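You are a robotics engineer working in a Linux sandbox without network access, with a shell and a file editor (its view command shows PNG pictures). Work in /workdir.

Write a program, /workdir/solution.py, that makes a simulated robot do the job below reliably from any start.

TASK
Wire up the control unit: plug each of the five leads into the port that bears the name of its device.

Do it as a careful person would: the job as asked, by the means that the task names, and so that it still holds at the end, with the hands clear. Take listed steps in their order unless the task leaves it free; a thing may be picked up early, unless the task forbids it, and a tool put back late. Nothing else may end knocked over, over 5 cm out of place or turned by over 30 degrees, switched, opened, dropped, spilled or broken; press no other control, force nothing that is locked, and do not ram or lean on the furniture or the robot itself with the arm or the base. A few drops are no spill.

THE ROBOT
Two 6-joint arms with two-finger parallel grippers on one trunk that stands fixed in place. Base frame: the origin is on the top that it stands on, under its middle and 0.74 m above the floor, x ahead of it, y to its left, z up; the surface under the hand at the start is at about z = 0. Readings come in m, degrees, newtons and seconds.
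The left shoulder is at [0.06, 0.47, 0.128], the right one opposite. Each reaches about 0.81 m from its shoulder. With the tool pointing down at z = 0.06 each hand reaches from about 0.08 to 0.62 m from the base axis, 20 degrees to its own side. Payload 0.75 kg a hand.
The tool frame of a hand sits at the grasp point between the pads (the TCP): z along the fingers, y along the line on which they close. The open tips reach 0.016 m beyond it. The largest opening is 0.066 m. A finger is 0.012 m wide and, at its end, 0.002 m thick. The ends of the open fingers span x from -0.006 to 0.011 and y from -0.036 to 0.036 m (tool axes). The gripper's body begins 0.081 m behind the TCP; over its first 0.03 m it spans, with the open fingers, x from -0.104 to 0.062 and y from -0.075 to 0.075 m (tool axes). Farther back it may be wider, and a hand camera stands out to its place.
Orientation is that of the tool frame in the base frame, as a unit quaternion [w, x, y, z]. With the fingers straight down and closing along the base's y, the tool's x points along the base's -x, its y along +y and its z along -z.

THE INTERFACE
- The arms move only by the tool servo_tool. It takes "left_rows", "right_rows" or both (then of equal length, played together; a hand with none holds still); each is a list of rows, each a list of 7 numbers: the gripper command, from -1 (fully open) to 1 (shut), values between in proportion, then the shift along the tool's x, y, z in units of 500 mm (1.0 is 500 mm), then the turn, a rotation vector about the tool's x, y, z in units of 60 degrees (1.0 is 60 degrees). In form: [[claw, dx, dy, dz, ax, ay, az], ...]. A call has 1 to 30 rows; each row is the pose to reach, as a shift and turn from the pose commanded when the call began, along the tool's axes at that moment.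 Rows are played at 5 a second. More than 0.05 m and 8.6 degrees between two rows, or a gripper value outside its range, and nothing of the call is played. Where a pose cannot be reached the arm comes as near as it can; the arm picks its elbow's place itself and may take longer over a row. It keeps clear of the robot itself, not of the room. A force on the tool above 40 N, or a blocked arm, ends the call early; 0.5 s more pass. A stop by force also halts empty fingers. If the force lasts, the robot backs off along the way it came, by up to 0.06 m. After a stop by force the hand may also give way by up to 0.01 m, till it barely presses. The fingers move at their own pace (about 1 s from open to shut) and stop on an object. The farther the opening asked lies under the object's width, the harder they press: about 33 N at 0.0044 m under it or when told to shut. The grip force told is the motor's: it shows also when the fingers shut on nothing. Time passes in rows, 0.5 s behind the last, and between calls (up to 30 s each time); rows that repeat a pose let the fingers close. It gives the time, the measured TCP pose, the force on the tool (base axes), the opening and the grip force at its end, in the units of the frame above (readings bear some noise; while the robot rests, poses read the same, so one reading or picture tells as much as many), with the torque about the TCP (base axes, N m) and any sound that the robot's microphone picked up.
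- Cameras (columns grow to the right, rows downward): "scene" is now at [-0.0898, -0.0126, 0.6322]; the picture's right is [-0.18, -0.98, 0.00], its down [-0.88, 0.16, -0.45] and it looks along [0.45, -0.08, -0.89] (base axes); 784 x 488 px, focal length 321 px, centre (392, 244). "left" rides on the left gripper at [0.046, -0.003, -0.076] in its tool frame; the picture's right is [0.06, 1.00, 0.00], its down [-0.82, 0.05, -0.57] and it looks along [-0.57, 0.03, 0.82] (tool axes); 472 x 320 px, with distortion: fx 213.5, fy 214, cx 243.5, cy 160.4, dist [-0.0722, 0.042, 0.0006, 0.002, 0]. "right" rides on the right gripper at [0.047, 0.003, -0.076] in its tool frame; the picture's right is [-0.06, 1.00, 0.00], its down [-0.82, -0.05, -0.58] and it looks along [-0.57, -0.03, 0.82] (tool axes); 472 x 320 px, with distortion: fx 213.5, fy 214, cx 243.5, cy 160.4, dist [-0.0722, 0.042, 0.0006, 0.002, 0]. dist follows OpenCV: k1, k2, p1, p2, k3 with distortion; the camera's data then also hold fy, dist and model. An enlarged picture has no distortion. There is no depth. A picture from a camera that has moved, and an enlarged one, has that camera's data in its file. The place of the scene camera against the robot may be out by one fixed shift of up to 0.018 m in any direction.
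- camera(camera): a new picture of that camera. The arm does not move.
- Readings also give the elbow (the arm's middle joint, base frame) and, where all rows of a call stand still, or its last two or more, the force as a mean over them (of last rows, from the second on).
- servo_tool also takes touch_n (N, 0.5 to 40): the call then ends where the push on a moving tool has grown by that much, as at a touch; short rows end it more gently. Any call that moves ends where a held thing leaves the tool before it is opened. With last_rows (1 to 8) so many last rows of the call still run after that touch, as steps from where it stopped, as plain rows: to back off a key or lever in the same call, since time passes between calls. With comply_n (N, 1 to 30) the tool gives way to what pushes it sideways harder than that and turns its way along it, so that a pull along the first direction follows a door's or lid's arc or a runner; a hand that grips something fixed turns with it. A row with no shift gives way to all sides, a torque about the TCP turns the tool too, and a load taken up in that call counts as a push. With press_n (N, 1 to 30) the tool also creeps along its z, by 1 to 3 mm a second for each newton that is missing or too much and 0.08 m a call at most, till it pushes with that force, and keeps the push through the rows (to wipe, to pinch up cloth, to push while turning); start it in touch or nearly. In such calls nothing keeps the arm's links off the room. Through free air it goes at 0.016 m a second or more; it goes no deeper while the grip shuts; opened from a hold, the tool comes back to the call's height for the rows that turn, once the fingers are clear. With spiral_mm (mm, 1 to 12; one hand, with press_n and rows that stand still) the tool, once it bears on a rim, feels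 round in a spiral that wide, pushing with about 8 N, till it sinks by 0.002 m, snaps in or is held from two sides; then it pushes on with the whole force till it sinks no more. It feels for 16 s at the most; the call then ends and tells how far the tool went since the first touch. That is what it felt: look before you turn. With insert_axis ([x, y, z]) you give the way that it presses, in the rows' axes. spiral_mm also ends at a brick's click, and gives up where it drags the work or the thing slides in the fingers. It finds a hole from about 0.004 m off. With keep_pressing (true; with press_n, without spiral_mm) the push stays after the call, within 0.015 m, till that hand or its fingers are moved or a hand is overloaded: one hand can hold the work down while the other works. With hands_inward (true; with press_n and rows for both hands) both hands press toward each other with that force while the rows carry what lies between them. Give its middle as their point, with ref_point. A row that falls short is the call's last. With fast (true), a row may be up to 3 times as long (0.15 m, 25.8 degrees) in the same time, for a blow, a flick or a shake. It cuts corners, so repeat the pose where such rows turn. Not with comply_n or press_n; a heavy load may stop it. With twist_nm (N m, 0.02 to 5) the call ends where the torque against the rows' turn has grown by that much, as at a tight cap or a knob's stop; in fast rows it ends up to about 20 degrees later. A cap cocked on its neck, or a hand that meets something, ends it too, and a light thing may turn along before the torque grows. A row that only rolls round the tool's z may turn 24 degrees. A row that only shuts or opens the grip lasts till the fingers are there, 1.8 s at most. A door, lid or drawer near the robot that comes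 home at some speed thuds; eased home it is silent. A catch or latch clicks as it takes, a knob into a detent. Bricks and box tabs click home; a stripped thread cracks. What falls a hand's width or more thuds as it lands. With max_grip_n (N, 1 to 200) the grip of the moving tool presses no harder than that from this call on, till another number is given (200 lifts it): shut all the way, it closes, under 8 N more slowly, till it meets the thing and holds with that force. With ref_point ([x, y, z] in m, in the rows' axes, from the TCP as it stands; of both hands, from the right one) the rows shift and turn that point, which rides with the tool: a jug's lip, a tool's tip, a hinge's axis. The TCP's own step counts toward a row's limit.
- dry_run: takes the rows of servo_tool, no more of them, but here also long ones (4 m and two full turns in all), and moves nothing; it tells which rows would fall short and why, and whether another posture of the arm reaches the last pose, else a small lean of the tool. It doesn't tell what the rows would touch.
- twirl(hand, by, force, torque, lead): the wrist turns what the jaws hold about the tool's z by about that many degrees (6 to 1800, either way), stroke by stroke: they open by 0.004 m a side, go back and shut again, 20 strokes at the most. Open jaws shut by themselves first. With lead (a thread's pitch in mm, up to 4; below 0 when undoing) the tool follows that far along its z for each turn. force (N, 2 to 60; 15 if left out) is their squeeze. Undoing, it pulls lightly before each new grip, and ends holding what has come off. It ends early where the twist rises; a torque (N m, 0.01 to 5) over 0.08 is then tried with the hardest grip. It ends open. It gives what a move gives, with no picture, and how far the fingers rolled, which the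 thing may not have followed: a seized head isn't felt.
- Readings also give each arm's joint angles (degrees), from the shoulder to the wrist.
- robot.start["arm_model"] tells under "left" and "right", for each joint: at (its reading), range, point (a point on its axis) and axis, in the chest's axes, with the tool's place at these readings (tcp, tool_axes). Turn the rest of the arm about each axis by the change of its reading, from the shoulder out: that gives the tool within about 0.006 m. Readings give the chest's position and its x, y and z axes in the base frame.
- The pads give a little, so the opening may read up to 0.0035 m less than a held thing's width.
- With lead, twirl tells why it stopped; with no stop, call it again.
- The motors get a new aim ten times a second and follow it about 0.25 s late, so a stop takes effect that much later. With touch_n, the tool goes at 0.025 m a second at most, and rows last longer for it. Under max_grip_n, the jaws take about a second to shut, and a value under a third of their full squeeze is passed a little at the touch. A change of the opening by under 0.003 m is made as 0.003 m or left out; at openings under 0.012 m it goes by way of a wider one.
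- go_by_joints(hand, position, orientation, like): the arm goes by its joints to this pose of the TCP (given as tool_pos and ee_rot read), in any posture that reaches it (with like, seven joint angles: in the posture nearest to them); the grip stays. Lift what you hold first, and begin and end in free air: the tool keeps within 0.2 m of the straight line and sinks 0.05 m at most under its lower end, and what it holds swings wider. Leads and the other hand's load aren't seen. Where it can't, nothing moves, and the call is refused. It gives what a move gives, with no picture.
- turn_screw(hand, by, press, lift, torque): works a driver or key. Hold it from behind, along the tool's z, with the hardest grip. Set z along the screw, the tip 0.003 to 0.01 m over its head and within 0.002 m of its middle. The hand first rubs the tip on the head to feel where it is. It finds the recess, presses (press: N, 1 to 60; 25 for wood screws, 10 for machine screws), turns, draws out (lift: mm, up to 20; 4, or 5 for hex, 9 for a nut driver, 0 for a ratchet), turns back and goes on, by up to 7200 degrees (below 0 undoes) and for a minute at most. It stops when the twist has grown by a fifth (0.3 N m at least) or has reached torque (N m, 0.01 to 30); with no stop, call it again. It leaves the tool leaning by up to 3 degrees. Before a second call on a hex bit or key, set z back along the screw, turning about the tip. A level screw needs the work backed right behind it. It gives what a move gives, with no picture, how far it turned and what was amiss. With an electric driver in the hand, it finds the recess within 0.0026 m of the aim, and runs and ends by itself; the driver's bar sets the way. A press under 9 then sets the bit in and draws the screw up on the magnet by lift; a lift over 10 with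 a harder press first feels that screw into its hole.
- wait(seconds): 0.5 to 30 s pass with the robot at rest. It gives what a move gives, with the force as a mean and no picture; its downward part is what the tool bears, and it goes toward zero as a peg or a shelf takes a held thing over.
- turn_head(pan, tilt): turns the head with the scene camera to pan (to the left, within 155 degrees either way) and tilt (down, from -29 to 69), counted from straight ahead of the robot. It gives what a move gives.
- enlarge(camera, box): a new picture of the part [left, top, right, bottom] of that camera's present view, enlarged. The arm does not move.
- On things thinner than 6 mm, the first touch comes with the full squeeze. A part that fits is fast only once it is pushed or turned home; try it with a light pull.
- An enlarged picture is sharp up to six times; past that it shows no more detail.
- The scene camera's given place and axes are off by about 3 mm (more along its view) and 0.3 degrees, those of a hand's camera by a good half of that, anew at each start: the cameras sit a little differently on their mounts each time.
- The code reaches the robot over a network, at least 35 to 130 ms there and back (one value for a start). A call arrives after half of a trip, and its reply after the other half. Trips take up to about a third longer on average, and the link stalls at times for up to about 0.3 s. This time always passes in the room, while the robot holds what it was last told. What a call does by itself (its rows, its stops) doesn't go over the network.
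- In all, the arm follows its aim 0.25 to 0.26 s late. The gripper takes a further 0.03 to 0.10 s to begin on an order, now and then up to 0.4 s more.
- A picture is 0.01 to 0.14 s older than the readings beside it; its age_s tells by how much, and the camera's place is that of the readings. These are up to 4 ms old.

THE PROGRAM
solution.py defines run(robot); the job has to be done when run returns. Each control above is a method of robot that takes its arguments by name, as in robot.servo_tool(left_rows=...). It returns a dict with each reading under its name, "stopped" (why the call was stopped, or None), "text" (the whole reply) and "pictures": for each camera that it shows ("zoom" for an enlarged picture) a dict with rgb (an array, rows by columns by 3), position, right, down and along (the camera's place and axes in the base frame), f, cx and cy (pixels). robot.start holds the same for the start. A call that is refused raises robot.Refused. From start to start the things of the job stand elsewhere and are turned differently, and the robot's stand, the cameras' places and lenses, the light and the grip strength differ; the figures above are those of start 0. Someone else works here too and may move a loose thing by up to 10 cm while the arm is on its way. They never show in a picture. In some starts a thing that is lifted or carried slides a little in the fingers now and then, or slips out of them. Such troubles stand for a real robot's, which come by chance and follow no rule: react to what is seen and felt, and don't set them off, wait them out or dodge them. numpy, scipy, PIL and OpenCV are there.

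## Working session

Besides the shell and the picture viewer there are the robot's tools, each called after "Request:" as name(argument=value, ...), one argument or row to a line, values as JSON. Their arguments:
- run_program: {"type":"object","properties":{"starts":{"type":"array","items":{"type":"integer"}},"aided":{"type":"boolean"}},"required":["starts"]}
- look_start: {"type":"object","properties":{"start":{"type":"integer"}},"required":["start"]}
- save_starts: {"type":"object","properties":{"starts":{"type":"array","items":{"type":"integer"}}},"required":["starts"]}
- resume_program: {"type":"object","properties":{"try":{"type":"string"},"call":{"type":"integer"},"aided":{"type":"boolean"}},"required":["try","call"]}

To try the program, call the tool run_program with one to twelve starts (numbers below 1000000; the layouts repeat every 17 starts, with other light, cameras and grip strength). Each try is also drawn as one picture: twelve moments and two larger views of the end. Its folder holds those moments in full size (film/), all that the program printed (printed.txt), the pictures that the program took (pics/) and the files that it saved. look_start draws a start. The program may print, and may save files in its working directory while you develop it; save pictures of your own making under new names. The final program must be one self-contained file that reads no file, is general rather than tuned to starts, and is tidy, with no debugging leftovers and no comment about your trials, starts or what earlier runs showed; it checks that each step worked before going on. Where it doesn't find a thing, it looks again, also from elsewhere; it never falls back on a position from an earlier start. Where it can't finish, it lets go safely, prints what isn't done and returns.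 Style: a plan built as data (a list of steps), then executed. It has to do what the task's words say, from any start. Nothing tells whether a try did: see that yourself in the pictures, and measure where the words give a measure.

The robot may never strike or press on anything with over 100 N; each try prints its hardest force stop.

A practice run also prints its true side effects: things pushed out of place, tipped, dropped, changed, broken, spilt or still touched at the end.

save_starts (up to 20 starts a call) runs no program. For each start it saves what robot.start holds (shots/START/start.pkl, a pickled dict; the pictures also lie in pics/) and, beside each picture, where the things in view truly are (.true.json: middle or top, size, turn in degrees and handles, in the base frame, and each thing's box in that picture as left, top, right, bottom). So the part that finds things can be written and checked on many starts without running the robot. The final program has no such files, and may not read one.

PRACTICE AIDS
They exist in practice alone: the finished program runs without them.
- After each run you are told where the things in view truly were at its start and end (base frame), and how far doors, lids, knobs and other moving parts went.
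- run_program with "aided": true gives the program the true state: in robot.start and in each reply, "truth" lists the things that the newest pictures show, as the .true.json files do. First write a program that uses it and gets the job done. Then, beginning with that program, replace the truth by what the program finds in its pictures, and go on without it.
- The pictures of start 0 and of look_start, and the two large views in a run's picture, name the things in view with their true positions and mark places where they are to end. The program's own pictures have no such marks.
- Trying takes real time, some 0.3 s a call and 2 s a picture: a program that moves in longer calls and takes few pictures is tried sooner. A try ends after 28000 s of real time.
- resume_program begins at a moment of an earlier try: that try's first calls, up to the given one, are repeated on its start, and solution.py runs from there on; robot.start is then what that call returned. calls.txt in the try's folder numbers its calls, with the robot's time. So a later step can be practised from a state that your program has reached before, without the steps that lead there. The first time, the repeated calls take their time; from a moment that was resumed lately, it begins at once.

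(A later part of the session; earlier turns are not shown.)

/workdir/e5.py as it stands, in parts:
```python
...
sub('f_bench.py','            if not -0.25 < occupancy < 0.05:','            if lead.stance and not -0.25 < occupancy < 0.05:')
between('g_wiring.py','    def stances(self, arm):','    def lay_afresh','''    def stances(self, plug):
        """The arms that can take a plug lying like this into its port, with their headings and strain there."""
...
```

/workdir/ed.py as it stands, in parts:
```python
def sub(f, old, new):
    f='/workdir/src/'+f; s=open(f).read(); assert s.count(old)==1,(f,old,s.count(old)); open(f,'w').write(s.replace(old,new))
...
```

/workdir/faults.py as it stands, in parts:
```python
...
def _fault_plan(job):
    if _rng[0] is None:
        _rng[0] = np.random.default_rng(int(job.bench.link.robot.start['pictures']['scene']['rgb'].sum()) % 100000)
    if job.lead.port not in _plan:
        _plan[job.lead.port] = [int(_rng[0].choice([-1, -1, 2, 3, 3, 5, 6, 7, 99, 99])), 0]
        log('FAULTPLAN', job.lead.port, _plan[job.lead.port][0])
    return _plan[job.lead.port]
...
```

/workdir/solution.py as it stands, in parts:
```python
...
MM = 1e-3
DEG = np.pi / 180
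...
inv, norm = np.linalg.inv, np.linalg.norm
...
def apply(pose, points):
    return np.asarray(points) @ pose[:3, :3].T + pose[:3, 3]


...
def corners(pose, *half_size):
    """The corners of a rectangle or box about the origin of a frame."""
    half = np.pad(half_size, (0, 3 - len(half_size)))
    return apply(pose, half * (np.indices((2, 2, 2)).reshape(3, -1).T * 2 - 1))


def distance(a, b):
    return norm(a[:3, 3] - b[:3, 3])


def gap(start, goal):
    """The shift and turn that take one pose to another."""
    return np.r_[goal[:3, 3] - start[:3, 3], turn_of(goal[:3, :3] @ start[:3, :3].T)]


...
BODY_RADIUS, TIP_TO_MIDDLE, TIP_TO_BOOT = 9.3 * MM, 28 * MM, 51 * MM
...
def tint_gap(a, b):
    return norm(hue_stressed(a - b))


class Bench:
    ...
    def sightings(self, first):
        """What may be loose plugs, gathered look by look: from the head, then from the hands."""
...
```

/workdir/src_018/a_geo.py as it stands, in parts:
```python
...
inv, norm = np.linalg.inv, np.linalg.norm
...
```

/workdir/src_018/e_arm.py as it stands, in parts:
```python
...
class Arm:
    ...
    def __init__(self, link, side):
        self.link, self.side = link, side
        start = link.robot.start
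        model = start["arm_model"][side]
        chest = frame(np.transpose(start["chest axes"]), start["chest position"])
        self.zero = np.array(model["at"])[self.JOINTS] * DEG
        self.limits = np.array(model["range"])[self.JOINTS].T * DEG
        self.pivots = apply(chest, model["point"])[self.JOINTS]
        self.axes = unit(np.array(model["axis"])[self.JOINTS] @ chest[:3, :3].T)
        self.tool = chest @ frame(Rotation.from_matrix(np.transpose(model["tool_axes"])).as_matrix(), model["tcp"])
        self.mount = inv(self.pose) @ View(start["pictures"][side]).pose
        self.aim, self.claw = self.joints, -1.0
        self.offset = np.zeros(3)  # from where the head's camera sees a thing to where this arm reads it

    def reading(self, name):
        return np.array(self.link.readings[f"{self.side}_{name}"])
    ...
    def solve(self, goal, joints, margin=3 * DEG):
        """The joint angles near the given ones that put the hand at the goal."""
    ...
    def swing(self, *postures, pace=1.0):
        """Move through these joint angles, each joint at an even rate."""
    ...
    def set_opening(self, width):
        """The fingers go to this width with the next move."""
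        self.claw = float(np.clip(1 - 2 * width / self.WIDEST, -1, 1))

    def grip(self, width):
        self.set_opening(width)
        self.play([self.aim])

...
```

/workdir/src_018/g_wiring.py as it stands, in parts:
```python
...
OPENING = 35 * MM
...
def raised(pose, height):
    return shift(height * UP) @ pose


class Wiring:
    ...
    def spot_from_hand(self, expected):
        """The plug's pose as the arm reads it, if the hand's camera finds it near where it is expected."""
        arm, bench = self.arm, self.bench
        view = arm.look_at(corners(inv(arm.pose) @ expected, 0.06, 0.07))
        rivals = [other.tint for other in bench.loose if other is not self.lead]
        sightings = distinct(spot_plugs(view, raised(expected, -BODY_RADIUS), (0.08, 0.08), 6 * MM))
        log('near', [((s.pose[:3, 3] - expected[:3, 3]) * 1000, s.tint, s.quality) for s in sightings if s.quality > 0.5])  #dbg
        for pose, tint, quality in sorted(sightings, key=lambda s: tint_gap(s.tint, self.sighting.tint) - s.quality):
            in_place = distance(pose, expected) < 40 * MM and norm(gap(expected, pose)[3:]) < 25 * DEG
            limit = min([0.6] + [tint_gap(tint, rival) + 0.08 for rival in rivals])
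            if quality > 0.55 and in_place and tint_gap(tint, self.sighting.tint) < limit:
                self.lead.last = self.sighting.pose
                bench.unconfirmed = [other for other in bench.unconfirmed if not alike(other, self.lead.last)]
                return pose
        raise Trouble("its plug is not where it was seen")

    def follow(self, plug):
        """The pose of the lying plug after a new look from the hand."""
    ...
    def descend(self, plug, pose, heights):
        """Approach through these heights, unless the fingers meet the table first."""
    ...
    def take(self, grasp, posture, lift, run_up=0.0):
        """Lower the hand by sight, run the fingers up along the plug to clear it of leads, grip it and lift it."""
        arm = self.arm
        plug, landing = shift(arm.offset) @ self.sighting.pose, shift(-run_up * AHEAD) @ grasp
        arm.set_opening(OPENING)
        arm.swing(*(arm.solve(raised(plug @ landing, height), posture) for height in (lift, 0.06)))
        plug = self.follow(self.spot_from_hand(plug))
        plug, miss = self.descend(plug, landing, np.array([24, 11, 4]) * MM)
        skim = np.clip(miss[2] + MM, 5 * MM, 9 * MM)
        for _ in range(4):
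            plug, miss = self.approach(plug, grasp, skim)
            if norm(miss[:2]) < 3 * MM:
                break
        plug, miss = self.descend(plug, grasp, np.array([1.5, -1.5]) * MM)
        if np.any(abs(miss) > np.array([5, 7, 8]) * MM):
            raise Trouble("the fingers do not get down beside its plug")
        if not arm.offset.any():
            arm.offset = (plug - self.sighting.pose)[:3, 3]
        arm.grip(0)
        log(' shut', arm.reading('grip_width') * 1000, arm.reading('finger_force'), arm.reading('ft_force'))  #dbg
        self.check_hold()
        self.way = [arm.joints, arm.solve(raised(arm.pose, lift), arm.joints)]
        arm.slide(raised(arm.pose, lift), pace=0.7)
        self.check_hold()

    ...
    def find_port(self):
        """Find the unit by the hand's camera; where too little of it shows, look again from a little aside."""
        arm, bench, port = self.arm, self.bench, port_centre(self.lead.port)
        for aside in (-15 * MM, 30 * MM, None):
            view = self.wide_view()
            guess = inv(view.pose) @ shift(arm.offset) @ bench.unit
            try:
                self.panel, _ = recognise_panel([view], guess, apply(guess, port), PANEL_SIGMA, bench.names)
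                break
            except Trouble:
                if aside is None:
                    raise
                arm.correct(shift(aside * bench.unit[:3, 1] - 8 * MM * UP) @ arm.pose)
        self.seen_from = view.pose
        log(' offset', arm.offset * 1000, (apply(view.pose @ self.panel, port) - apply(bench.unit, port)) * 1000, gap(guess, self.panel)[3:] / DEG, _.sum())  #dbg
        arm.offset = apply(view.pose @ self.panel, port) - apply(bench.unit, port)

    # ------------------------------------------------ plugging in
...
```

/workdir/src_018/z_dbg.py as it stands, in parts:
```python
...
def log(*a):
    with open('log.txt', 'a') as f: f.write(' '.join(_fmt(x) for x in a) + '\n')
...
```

View /workdir/view/a.png

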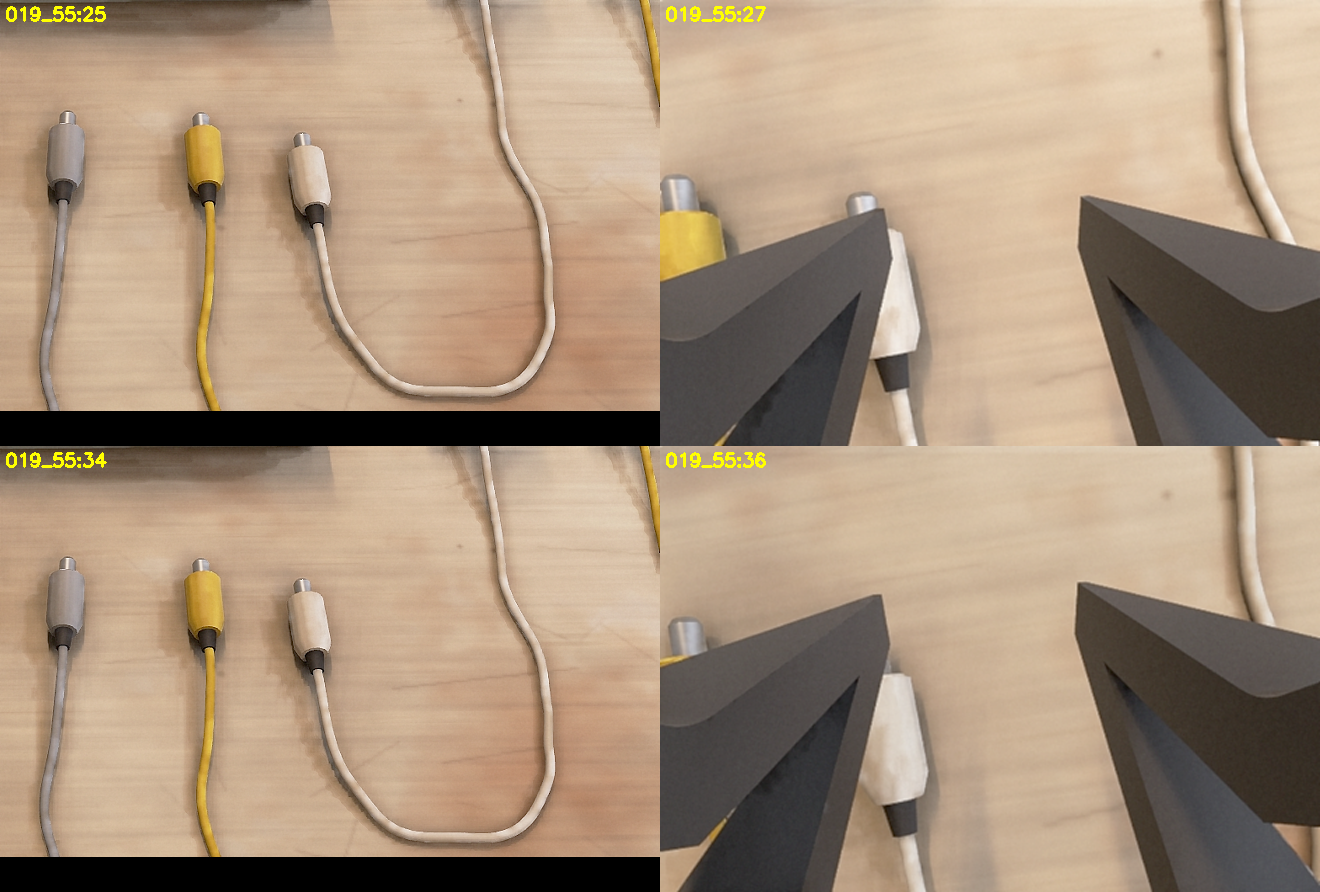

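```bash
cd /workdir && cat > t45.py <<'E'
import glob,re,numpy as np
for d in sorted(glob.glob('runs/01[5-9]_*')+glob.glob('runs/02*')):
    try: L=open(d+'/log.txt').read().split('\n')
    except: continue
    out=[]
    for i,l in enumerate(L):
        if l.startswith('arm ') and '[0.00 0.00 0.00]' in l:
            n=next((x for x in L[i:] if x.startswith('near')),'')
            o=next((x for x in L[i:] if x.startswith(' offset')),'')
            ms=re.findall(r'\(\[([^\]]*)\] \[[^\]]*\] ([\d.]+)\)',n)
            ms=sorted(ms,key=lambda m:np.linalg.norm(np.fromstring(m[0],sep=' ')))
            out.append(l.split()[1][0]+' '+(ms[0][0]+' q'+ms[0][1] if ms else '-')+' ->'+str(re.findall(r'\[[^\]]*\]',o)[1:2]))
    print(d[5:],' | '.join(out))
E
python3 t45.py; cat src/a_geo.py src/b_panel.py src/d_names.py
```

```text
015_start10 r 0.3 -22.3 -3.8 q0.70 ->['[3.6 -23.6 -5.3]'] | l 15.7 -6.4 2.2 q0.84 ->['[14.5 -10.8 3.6]']
015_start11 r -1.7 11.0 7.0 q0.81 ->['[-4.2 9.8 3.4]'] | l 13.5 7.9 9.7 q0.80 ->['[9.5 3.5 12.2]']
015_start12 r -3.5 14.8 0.2 q0.87 ->['[-1.4 15.7 -2.3]'] | l 3.7 7.2 -1.0 q0.86 ->['[5.2 6.0 -2.0]']
015_start13 r 17.1 5.8 -0.9 q0.75 ->['[18.5 2.9 -2.3]'] | l 14.6 8.2 0.0 q0.86 ->['[15.7 4.1 1.9]']
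015_start14 r 5.9 -15.5 4.6 q0.81 ->['[4.8 -22.6 1.5]'] | l -1.6 -11.4 -2.8 q0.88 ->['[2.4 -12.8 0.4]']
015_start15 r 12.5 -4.5 1.9 q0.85 ->['[15.2 -5.6 5.7]'] | l 14.7 3.9 4.8 q0.86 ->['[9.5 1.3 -2.3]']
015_start16 r 13.6 -1.2 5.6 q0.87 ->['[11.0 -4.8 4.7]']
015_start3 r -2.7 11.9 -9.6 q0.75 ->['[1.8 7.6 -14.0]'] | l 8.7 27.5 -3.5 q0.73 ->['[13.8 24.9 -1.7]']
015_start4 r 2.6 21.5 4.7 q0.71 ->['[5.6 27.3 9.0]'] | l 2.0 9.6 -10.4 q0.79 ->['[10.9 7.6 -10.8]']
015_start5 r 7.2 1.0 -0.9 q0.81 ->['[8.6 -2.7 -4.9]'] | l 7.9 -4.9 -3.9 q0.85 ->['[14.4 -7.8 0.8]']
015_start6 l 19.6 -3.6 0.8 q0.80 ->['[20.0 -8.7 1.6]'] | r 19.6 -2.7 10.0 q0.78 ->['[18.0 -1.3 12.4]'] | r 19.6 -4.4 7.7 q0.77 ->['[18.0 -1.3 12.4]']
015_start9 r 4.6 -0.7 -2.2 q0.81 ->['[6.3 -1.7 -4.2]'] | l 9.3 -4.5 1.9 q0.86 ->['[10.5 -11.9 3.7]']
016_start10 r -0.2 -22.3 -3.6 q0.73 ->['[1.7 -21.6 -5.7]'] | l 15.5 -6.3 2.5 q0.86 ->['[15.3 -8.4 2.6]']
016_start12 r -3.6 14.6 0.4 q0.85 ->['[-1.6 15.9 -1.8]'] | l 4.2 7.2 -1.4 q0.86 ->['[4.9 5.5 -2.0]']
016_start13 r 17.1 6.0 -1.2 q0.83 ->['[17.2 4.2 -3.0]'] | l 14.5 8.1 0.4 q0.86 ->['[16.5 4.3 2.5]']
016_start3 r -2.5 11.7 -9.5 q0.77 ->['[0.2 11.7 -13.8]'] | l 8.6 27.4 -3.5 q0.71 ->['[12.5 23.9 -2.8]']
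016_start34 r -7.3 -21.6 -1.8 q0.82 ->['[-6.4 -25.2 -6.3]'] | l -10.4 -3.0 -0.5 q0.91 ->['[-10.6 -9.4 -2.2]']
016_start35 r -8.9 24.5 1.3 q0.76 ->['[-0.3 23.2 9.5]'] | l 11.8 -3.5 15.8 q0.79 ->['[8.7 -7.2 18.7]']
016_start36 r 1.9 2.2 1.4 q0.88 ->['[-0.58 0.73 -0.94]'] | l 16.6 13.4 -0.6 q0.89 ->['[16.7 10.5 1.2]']
016_start41 r -2.2 -10.2 3.2 q0.83 ->['[-4.3 -11.5 2.2]'] | l 3.1 -3.7 -1.0 q0.92 ->['[6.1 -7.3 1.6]']
016_start42 r -14.2 9.9 -1.6 q0.79 ->['[-14.9 9.3 0.0]'] | l -19.4 11.7 -7.1 q0.85 ->['[-14.8 9.9 -8.9]']
016_start5 r 6.8 1.2 -0.6 q0.78 ->['[6.7 -0.3 -4.3]'] | l 7.9 -4.9 -4.3 q0.85 ->['[14.6 -8.8 1.5]']
016_start6 l 19.6 -3.4 1.8 q0.82 ->['[20.1 -8.6 1.2]'] | r 19.5 -2.5 10.0 q0.75 ->['[20.5 -5.6 12.5]']
016_start9 r 4.4 -0.9 -2.5 q0.80 ->['[5.7 0.0 -4.1]'] | l 9.2 -4.3 1.6 q0.87 ->['[11.7 -11.8 4.2]']
017_start3 r -2.6 11.7 -9.6 q0.78 ->['[-0.3 11.8 -13.7]'] | l 8.7 27.8 -3.6 q0.77 ->['[12.6 23.9 -2.8]']
017_start37 r -19.9 -4.5 -7.3 q0.84 ->['[-19.8 -5.9 -12.8]'] | l -6.3 9.3 -2.1 q0.83 ->['[-5.2 6.4 -4.3]']
017_start40 l 4.2 -9.3 0.7 q0.84 ->['[4.0 -13.1 0.2]'] | r 2.6 2.5 3.0 q0.84 ->['[2.1 -9.0 12.0]']
018_start20 r -13.6 -14.8 -10.5 q0.91 ->['[-12.0 -14.5 -13.9]'] | l -0.8 0.8 -3.5 q0.91 ->['[1.0 -2.7 -2.8]']
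018_start23 r 4.2 23.8 5.8 q0.72 ->['[7.1 17.8 12.3]'] | l 7.2 19.4 0.9 q0.89 ->['[8.9 16.8 3.3]']
018_start3 r -2.7 11.7 -9.6 q0.82 ->['[0.5 11.0 -13.2]'] | l 8.9 28.0 -3.9 q0.77 ->['[12.8 24.3 -3.0]']
018_start37 r -19.8 -4.7 -7.1 q0.84 ->['[-19.3 -6.6 -12.7]'] | l -5.9 9.4 -2.3 q0.91 ->['[-5.5 6.5 -3.9]']
018_start40 l 3.9 -9.5 0.7 q0.83 ->['[3.9 -13.2 0.4]']
018_start6 l 19.4 -3.4 0.9 q0.82 ->['[20.3 -8.4 1.2]'] | r 19.3 -3.1 10.4 q0.86 ->['[20.1 -5.0 11.5]']
019_start51 r 14.2 -4.6 -7.2 q0.83 ->['[21.1 -6.8 -4.9]'] | l 12.7 12.2 2.0 q0.89 ->['[9.7 11.2 -0.9]']
019_start52 r -21.1 11.7 2.4 q0.80 ->['[-21.3 12.1 7.2]'] | l -5.6 -15.2 5.2 q0.90 ->['[-2.1 -16.8 19.4]']
019_start53 r -9.8 7.7 -1.2 q0.91 ->['[-6.5 4.4 0.8]'] | l 5.5 19.2 2.0 q0.85 ->['[4.6 13.3 3.2]']
019_start55 r -21.3 30.7 -5.5 q0.57 ->['[-18.0 34.6 9.9]'] | r -19.0 27.7 6.3 q0.61 ->['[-18.0 34.6 9.9]'] | l -17.8 18.6 -9.1 q0.93 ->['[-15.2 15.6 -13.1]']
019_start56 r -17.5 -6.1 -2.6 q0.83 ->['[-17.7 -9.5 -5.6]'] | l -17.8 -14.4 1.5 q0.84 ->['[-16.8 -17.3 1.2]']
019_start58 r -8.5 8.9 1.4 q0.91 ->['[-7.3 9.6 2.2]'] | l 1.4 16.3 0.4 q0.91 ->['[0.2 13.8 -2.1]']
019_start59 r -16.6 1.7 0.4 q0.89 ->['[-14.4 -1.1 1.8]'] | l -19.5 3.1 -2.0 q0.91 ->['[-19.6 -0.3 -8.6]']
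019_start60 r 5.0 3.3 -3.5 q0.86 ->['[5.8 2.3 -6.1]'] | l 8.8 -2.4 1.9 q0.92 ->['[10.7 -7.6 5.5]']
019_start61 r 4.8 3.7 -4.3 q0.86 ->['[6.8 5.0 -6.7]'] | l 17.1 18.7 4.8 q0.86 ->['[16.5 17.3 5.3]']
019_start62 r -12.3 -0.4 3.2 q0.89 ->['[-14.1 1.4 1.4]'] | l 2.3 -1.2 7.0 q0.92 ->['[-2.1 -4.0 9.6]']
019_start65 r -7.4 -1.9 0.1 q0.89 ->['[-6.2 -5.6 1.3]'] | l -16.0 6.4 -2.4 q0.88 ->['[-13.1 0.7 2.5]']
019_start67 r 7.8 -12.3 1.9 q0.82 ->['[6.8 -18.4 2.3]']
"""Plug each of the five leads into the port of the control unit that bears its device's name."""

from collections import namedtuple

import cv2
import numpy as np
from scipy import ndimage
from scipy.optimize import linear_sum_assignment
from scipy.spatial.transform import Rotation

MM = 1e-3
DEG = np.pi / 180
AHEAD, LEFT, UP = np.eye(3)
inv, norm = np.linalg.inv, np.linalg.norm


class Trouble(Exception):
    """A step did not have the result it was meant to have."""


# ---------------------------------------------------------------- geometry

def unit(vectors):
    return vectors / np.maximum(norm(vectors, axis=-1, keepdims=True), 1e-12)


def dot(a, b):
    return np.sum(a * b, -1, keepdims=True)


def turn(vector):
    return Rotation.from_rotvec(vector).as_matrix()


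def turn_of(matrix):
    return Rotation.from_matrix(matrix).as_rotvec()


def wrapped(angle):
    return (angle + np.pi) % (2 * np.pi) - np.pi


def frame(axes=np.eye(3), origin=(0, 0, 0)):
    pose = np.eye(4)
    pose[:3, :3], pose[:3, 3] = axes, origin
    return pose


def shift(offset):
    return frame(origin=offset)


def level_frame(origin, heading):
    return frame(turn(heading * UP), origin)


def heading_of(direction):
    return np.arctan2(direction[1], direction[0])


def apply(pose, points):
    return np.asarray(points) @ pose[:3, :3].T + pose[:3, 3]


def nudge(step, pivot):
    """The motion made of the shift step[:3] and the turn step[3:] about the pivot."""
    axes = turn(step[3:])
    return frame(axes, pivot - axes @ pivot + step[:3])


def corners(pose, *half_size):
    """The corners of a rectangle or box about the origin of a frame."""
    half = np.pad(half_size, (0, 3 - len(half_size)))
    return apply(pose, half * (np.indices((2, 2, 2)).reshape(3, -1).T * 2 - 1))


def distance(a, b):
    return norm(a[:3, 3] - b[:3, 3])


def gap(start, goal):
    """The shift and turn that take one pose to another."""
    return np.r_[goal[:3, 3] - start[:3, 3], turn_of(goal[:3, :3] @ start[:3, :3].T)]


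# ---------------------------------------------------------------- pictures

class View:
    """An undistorted picture with its camera."""

    def __init__(self, picture):
        self.rgb = np.asarray(picture["rgb"], np.float32)
        self.colour = np.log(self.rgb + 12)
        self.grey = np.log(self.rgb.mean(2) + 12)
        u, _, vt = np.linalg.svd(np.column_stack([picture[k] for k in ("right", "down", "along")]))
        self.pose = frame(u @ vt, picture["position"])
        self.f = float(picture["f"])
        self.centre = np.array([picture["cx"], picture["cy"]]) - 0.5
        self.size = np.array(self.grey.shape[::-1])

    def pixels(self, points):
        """Where points given in the camera's frame appear."""
        return self.centre + self.f * points[..., :2] / np.maximum(points[..., 2:], MM)

    def inside(self, pixels, margin=2):
        return np.all((pixels >= margin) & (pixels <= self.size - 1 - margin), axis=-1)

    def scale(self, points):
        """Pixels to the millimetre at these points."""
        return MM * self.f / np.median(abs(points[..., 2]))

    def flattened(self, image, plane, xs, ys):
        """The image as seen square-on to a plane in the camera's frame, and which of it is in view."""
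        points = apply(plane, np.stack(np.broadcast_arrays(xs[None, :], ys[:, None], 0.0), -1))
        pixels = self.pixels(points)
        blur = max(0.3, 0.4 * abs(xs[1] - xs[0]) / MM * self.scale(points))
        return sample(cv2.GaussianBlur(image, (0, 0), blur), pixels), self.inside(pixels, 0)


def sample(image, pixels):
    """Bilinear samples of an image at an array of pixels of any shape."""
    flat = np.clip(pixels, -1e4, 1e4).astype(np.float32).reshape(-1, 2)
    count = len(flat)
    flat = np.pad(flat, ((0, -count % 1024), (0, 0))).reshape(-1, 1024, 2)
    values = cv2.remap(image, flat, None, cv2.INTER_LINEAR, borderMode=cv2.BORDER_REPLICATE)
    return values.reshape((-1,) + image.shape[2:])[:count].reshape(pixels.shape[:-1] + image.shape[2:])


def hue_stressed(colours):
    """Colours in a space where a change of hue counts for more than one of brightness."""
    grey = colours.mean(-1, keepdims=True)
    return grey / np.sqrt(3) + (colours - grey)


def climb(score, seeds, sigma, spreads=(0.4, 0.25, 0.15, 0.1, 0.05), tries=50):
    """Improve each seed by random steps that shrink; gives the results and their scores, best first."""
    rng = np.random.default_rng(0)
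    for spread in spreads:
        trials = seeds[:, None] + rng.normal(size=(len(seeds), tries, len(sigma))) * sigma * spread
        trials[:, 0] = seeds
        scores = score(trials.reshape(-1, len(sigma))).reshape(len(seeds), tries)
        seeds = trials[np.arange(len(seeds)), scores.argmax(1)]
    order = np.argsort(-scores.max(1))
    return seeds[order], scores.max(1)[order]


def best_guesses(score, sigma, count, keep):
    guesses = np.random.default_rng(0).normal(size=(count, len(sigma))) * sigma
    guesses[0] = 0
    return guesses[np.argsort(-score(guesses))[:keep]]


def edge_slopes(image, pixels, normals, reach):
    """The slope of the image across each edge, at half-pixel steps within the reach."""
    offsets = np.arange(-reach - 1, reach + 1.01, 0.5)
    tangents = normals[:, ::-1] * [1, -1]
    line = pixels[:, None] + offsets[:, None] * normals[:, None]
    values = sum(sample(image, line + t * tangents[:, None]) for t in (-1, 0, 1)) / 3
    return offsets[2:-2], (values[:, 4:] + values[:, 3:-1] - values[:, 1:-3] - values[:, :-4]) / 2


def edge_peaks(offsets, strength):
    """The offset and strength of the clearest edge in each row, nearer ones being preferred."""
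    rows = np.arange(len(strength))
    best = np.argmax(strength * np.exp(-0.5 * (offsets / offsets[-1]) ** 2), 1)
    inner = np.clip(best, 1, len(offsets) - 2)
    a, b, c = (strength[rows, inner + k] for k in (-1, 0, 1))
    between = np.clip(0.5 * (a - c) / np.minimum(a - 2 * b + c, -1e-6), -1, 1)
    return offsets[inner] + 0.5 * between, np.where(best == inner, b, 0)


def edge_normals(view, points, tangents):
    pixels = view.pixels(points)
    return pixels, unit(view.pixels(points + 1e-4 * tangents) - pixels)[..., ::-1] * [1, -1]


def robust_step(jacobian, residual, weight, scale, prior_step, prior_sigma):
    """A least-squares step that ignores outliers and leans on a prior."""
    step = np.zeros(jacobian.shape[1])
    for widen in (4, 2, 1.4, 1, 1):
        error = (residual - jacobian @ step) / (scale * widen)
        w = weight / (1 + error ** 2) ** 2 / scale ** 2
        hessian = jacobian.T @ (w[:, None] * jacobian) + np.diag(prior_sigma ** -2.0)
        step = np.linalg.solve(hessian, jacobian.T @ (w * residual) + prior_step / prior_sigma ** 2)
    return step


def fit_edges(views, outline, strength, sigma, reaches, state=None):
    """Fit a model's edges to pictures from one camera.

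    outline(state) gives edge points and tangents in the camera's frame; strength(view, pixels, normals,
    reach, shown) gives offsets and how edge-like each is, from 0 to 1; reaches are in mm.
    Gives the state and, for each point, whether it is in view and whether an edge lies on it."""
    state = np.zeros(len(sigma)) if state is None else np.array(state)
    for reach_mm in reaches:
        points, tangents = outline(state)
        moved = np.array([outline(state + 1e-5 * e)[0] for e in np.eye(len(sigma))])
        parts, seen, found = [], np.zeros(len(points), bool), np.zeros(len(points), bool)
        for view in views:
            pixels, normals = edge_normals(view, points, tangents)
            shown = view.inside(pixels, 3)
            if not shown.any():
                continue
            pixels, normals, per_mm = pixels[shown], normals[shown], view.scale(points[shown])
            reach = max(2.0, np.ceil(reach_mm * per_mm))
            offset, level = edge_peaks(*strength(view, pixels, normals, reach, shown))
            jacobian = np.sum((view.pixels(moved[:, shown]) - pixels) * normals, -1).T / 1e-5
            weight = np.clip((level - 0.1) / 0.25, 0, 1)
            parts.append((jacobian, offset, weight, np.full(len(offset), max(0.5, reach / 4))))
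            seen |= shown
            found[shown] |= (weight > 0.3) & (abs(offset) < max(1.0, 0.12 * per_mm))
        if not parts:
            break
        state += robust_step(*(np.concatenate(p) for p in zip(*parts)), -state, sigma)
    return state, seen, found


# ---------------------------------------------------------------- the control unit
# Its frame lies on the middle port, with x toward the names and y along the row of ports.

PORTS, PITCH, RING_RADIUS, UNIT_TOP = 5, 56 * MM, 13.05 * MM, 50 * MM
ARROW = np.array([[19.9, 0, 0], [28.1, -5.3, 0], [28.1, 5.3, 0]]) * MM


def port_centre(port):
    return (port - PORTS // 2) * PITCH * LEFT


def spokes(count):
    angle = np.linspace(0, 2 * np.pi, count, endpoint=False)
    return np.column_stack([np.cos(angle), np.sin(angle), 0 * angle])


def at_every_port(points):
    return np.vstack([points + port_centre(port) for port in range(PORTS)])


def panel_edges():
    """Points and tangents on the outlines of the rings and arrows, dark lying on the same side of each."""
    points, tangents = [RING_RADIUS * spokes(48)], [np.cross(spokes(48), UP)]
    for a, b in zip(ARROW, np.roll(ARROW, -1, 0)):
        points.append(a + np.outer([0.3, 0.5, 0.7], b - a))
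        tangents.append(np.tile(unit(a - b), (3, 1)))
    return at_every_port(np.vstack(points)), np.tile(np.vstack(tangents), (PORTS, 1))


PANEL_POINTS, PANEL_TANGENTS = panel_edges()
PANEL_DARK = at_every_port(np.vstack([9.5 * MM * spokes(10), ARROW.mean(0), ARROW.mean(0)]))
PANEL_LIGHT = at_every_port(np.vstack([17 * MM * spokes(10), ARROW.mean(0) + np.outer([-9, 9], MM * LEFT)]))


def fit_panel(views, panel, pivot, sigma):
    """Refine the unit's pose in the camera's frame; also gives how much of each port's outline was found."""
    def outline(state):
        pose = nudge(state, pivot) @ panel
        return apply(pose, PANEL_POINTS), PANEL_TANGENTS @ pose[:3, :3].T

    def dark_to_light(view, pixels, normals, reach, shown):
        offsets, slope = edge_slopes(view.grey, pixels, normals, reach)
        return offsets, 1.5 * slope

    state, _, found = fit_edges(views, outline, dark_to_light, sigma, (3, 2, 1, 0.5, 0.5))
    return nudge(state, pivot) @ panel, found.reshape(PORTS, -1).mean(1)


def search_panel(views, panel, pivot, sigma):
    """Like fit_panel, for a pose that is known only roughly."""
    view = views[0]
    pairs = apply(panel, np.stack([PANEL_DARK, PANEL_LIGHT])) - pivot
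    image = cv2.GaussianBlur(view.grey, (0, 0), 1.0)

    def score(steps):
        moved = np.einsum("nij,abj->nabi", turn(steps[:, 3:]), pairs) + (pivot + steps[:, :3])[:, None, None]
        pixels = view.pixels(moved)
        values = sample(image, pixels)
        contrast = np.clip(values[:, 1] - values[:, 0], -0.4, 0.4) * view.inside(pixels).all(1)
        return contrast.sum(1) - 0.15 * np.sum((steps / sigma) ** 2, 1)

    steps, _ = climb(score, best_guesses(score, sigma, 6000, 40), sigma)
    fits = [fit_panel(views, nudge(step, pivot) @ panel, pivot, sigma) for step in (np.zeros(6), *steps[:4])]
    return max(fits, key=lambda fit: fit[1].sum())


def spot_unit(view):
    """The unit's rough pose in the base frame, as the best row of five dark rings in a wide picture."""
    step = 2 * MM
    xs, ys = np.arange(0.2, 0.8, step), np.arange(-0.45, 0.45, step)
    grey, _ = view.flattened(view.grey, inv(view.pose) @ shift(UNIT_TOP * UP), xs, ys)
    radius = np.hypot(*np.mgrid[-10:11, -10:11]) * step

    def ring_mean(image, inner, outer):
        ring = ((radius > inner * MM) & (radius < outer * MM)).astype(np.float32)
        return cv2.filter2D(image, -1, ring / ring.sum())

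    around = ring_mean(grey, 15, 19)
    unevenness = np.sqrt(np.maximum(ring_mean(grey ** 2, 15, 19) - around ** 2, 0))
    ringness = around - ring_mean(grey, 6, 11.5) - unevenness
    rows = []
    for heading in np.arange(-60, 61, 1.5) * DEG:
        offsets = at_every_port(np.zeros(3)) @ turn(heading * UP).T / step
        total = sum(ndimage.shift(ringness, -offset[1::-1], order=0, cval=-1) for offset in offsets)
        row, column = np.unravel_index(total.argmax(), total.shape)
        rows.append((total.max(), xs[column], ys[row], heading))
    _, x, y, heading = max(rows)
    return level_frame([x, y, UNIT_TOP], heading)


# ---------------------------------------------------------------- the names
# A device's label is read by comparing it with the names that the unit bears.

INK_STEP, LABEL_HEIGHT = 0.5 * MM, 30 * MM


def ink(view, plane, xs, ys):
    """How much darker than their light ground the thin strokes on a plane are."""
    grey, shown = view.flattened(view.grey, plane, xs, ys)
    ground = cv2.morphologyEx(grey, cv2.MORPH_CLOSE, np.ones((11, 11)))
    lightest = cv2.dilate(ground, np.ones((41, 41)))
    return cv2.GaussianBlur((1 - np.exp(grey - ground)) * np.exp(ground - lightest) * shown, (0, 0), 1.0)


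def port_names(view, panel, margin=0.0):
    """Pictures of the ports' names, given the unit's pose in the camera's frame."""
    xs = np.arange(33 * MM - margin, 51 * MM + margin, INK_STEP)
    ys = np.arange(-26 * MM - margin, 26 * MM + margin, INK_STEP)
    return [ink(view, panel @ shift(port_centre(port)), xs, ys) for port in range(PORTS)]


def likeness(strokes, name):
    """How like the name each place is; bare places score nothing."""
    faint = np.random.default_rng(0).normal(0, 0.04, strokes.shape).astype(np.float32)
    return cv2.matchTemplate(strokes + faint, name, cv2.TM_CCOEFF_NORMED)


def recognise_panel(views, guess, pivot, sigma, names):
    """Like search_panel; as the ports all look alike, their names tell which is which."""
    panel, shares = search_panel(views, guess, pivot, sigma)
    strokes = port_names(views[-1], panel, 2 * MM)

    def agreement(skip):
        return sum(max(likeness(strokes[port], names[port + skip]).max() - 0.5, 0) ** 2
                   for port in range(PORTS) if 0 <= port + skip < PORTS)

    log('  names', [agreement(k) for k in (-1, 0, 1)], norm(apply(panel @ inv(guess), pivot) - pivot) * 1000)  #dbg
    as_guessed = norm(apply(panel @ inv(guess), pivot) - pivot) < PITCH / 3
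    support, skip = max((agreement(skip) + 0.06 * (as_guessed and skip == 0), skip) for skip in (-1, 0, 1))
    if support < 0.06 or shares.sum() < 0.8:
        raise Trouble("the ports cannot be made out")
    return fit_panel(views, panel @ shift(-skip * PITCH * LEFT), pivot, sigma)


Label = namedtuple("Label", "score port place")


def spot_labels(view, panel, side, names):
    """Places on one side of the unit that look like a port's name; places are in the unit's frame."""
    xs, ys = np.arange(-0.02, 0.12, INK_STEP), side * np.arange(0.16, 0.5, INK_STEP)[::side]
    strokes = ink(view, panel @ shift((LABEL_HEIGHT - UNIT_TOP) * UP), xs, ys)
    labels = []
    for port, name in enumerate(names):
        for size in np.arange(0.7, 1.25, 0.04):
            sized = cv2.resize(name, None, fx=size, fy=size, interpolation=cv2.INTER_LINEAR)
            scores = likeness(strokes, sized)
            along = scores.max(1)
            for row in np.flatnonzero((along == ndimage.maximum_filter1d(along, 41)) & (along > 0.3)):
                place = xs[scores[row].argmax() + sized.shape[1] // 2], ys[row + sized.shape[0] // 2], 0
                labels.append(Label(along[row], port, np.array(place)))
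    return labels


def settle_labels(labels):
    """The best label for each port, no two of them in one place; the clearest come first."""
    chosen = []
    for label in sorted(labels, key=lambda label: -label.score):
        if all(label.port != other.port and norm(label.place - other.place) > 45 * MM for other in chosen):
            chosen.append(label)
    return chosen


def lead_mismatch(view, panel, label_place, tints):
    """How far each tint is from that of the lead that leaves a device at the end opposite its label."""
    xs, ys = np.arange(-0.175, -0.125, MM), np.arange(-0.045, 0.045, MM)
    colour, _ = view.flattened(view.colour, panel @ shift(label_place + (3 * MM - UNIT_TOP) * UP), xs, ys)
    strip = colour - ndimage.median_filter(colour, (31, 1, 1))
    mismatch = norm(hue_stressed(strip - np.reshape(tints, (-1, 1, 1, 3))), axis=-1)
    along_best_line = np.zeros(mismatch.shape[:2])
    for across in np.moveaxis(mismatch, 2, 0):
        along_best_line = ndimage.minimum_filter1d(along_best_line, 3) + across / len(xs)
    return along_best_line[:, abs(ys) < 20 * MM].min(1)
```

```bash
cd /workdir && cat > /tmp/e.py <<'E'
from ed import *
sub('g_wiring.py', '''        for pose, tint, quality in sorted(sightings, key=lambda s: tint_gap(s.tint, self.sighting.tint) - s.quality):
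            in_place = distance(pose, expected) < 40 * MM and norm(gap(expected, pose)[3:]) < 25 * DEG
''', '''        sightings.sort(key=lambda s: tint_gap(s.tint, self.sighting.tint) + distance(s.pose, expected) / 0.2 - s.quality)
        for pose, tint, quality in sightings:
            in_place = distance(pose, expected) < 60 * MM and norm(gap(expected, pose)[3:]) < 25 * DEG
''')
sub('g_wiring.py', '''corners(inv(arm.pose) @ expected, 0.06, 0.07))''', '''corners(inv(arm.pose) @ expected, 0.07, 0.07))''')
sub('g_wiring.py', '''raised(expected, -BODY_RADIUS), (0.08, 0.08), 6 * MM))''', '''raised(expected, -BODY_RADIUS), (0.09, 0.08), 6 * MM))''')
sub('g_wiring.py', '''        arm.set_opening(OPENING)
        arm.swing(*(arm.solve(raised(plug @ landing, height), posture) for height in (lift, 0.06)))
        plug = self.follow(self.spot_from_hand(plug))
        plug, miss = self.descend(plug, landing, np.array([24, 11, 4]) * MM)
''', '''        arm.set_opening(arm.WIDEST)
        arm.swing(*(arm.solve(raised(plug @ landing, height), posture) for height in (lift, 0.06)))
        plug = self.follow(self.spot_from_hand(plug))
        arm.grip(OPENING)
        plug, miss = self.descend(plug, landing, np.array([24, 11, 4]) * MM)
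''')
sub('g_wiring.py', '''        if not arm.offset.any():
''', '''        if not arm.knows_unit:
''')
sub('g_wiring.py', '''        arm.offset = apply(view.pose @ self.panel, port) - apply(bench.unit, port)
''', '''        arm.offset, arm.knows_unit = apply(view.pose @ self.panel, port) - apply(bench.unit, port), True
''')
sub('e_arm.py', '''to where this arm reads it
''', '''to where this arm reads it
        self.knows_unit = False  # whether that was measured on the unit, rather than on a plug
''')
E
PYTHONPATH=. python3 /tmp/e.py && sed -i 's/\[-1, -1, 2, 3, 3, 5, 6, 7, 99, 99\]/[-1, -1, 2, 3, 4, 5, 7, 9, 99, 99, 99, 99, 99, 99, 99, 99, 99, 99]/' faults.py && ./build.sh && cat faults.py >> solution.py
```

```text
1504 solution.py
```

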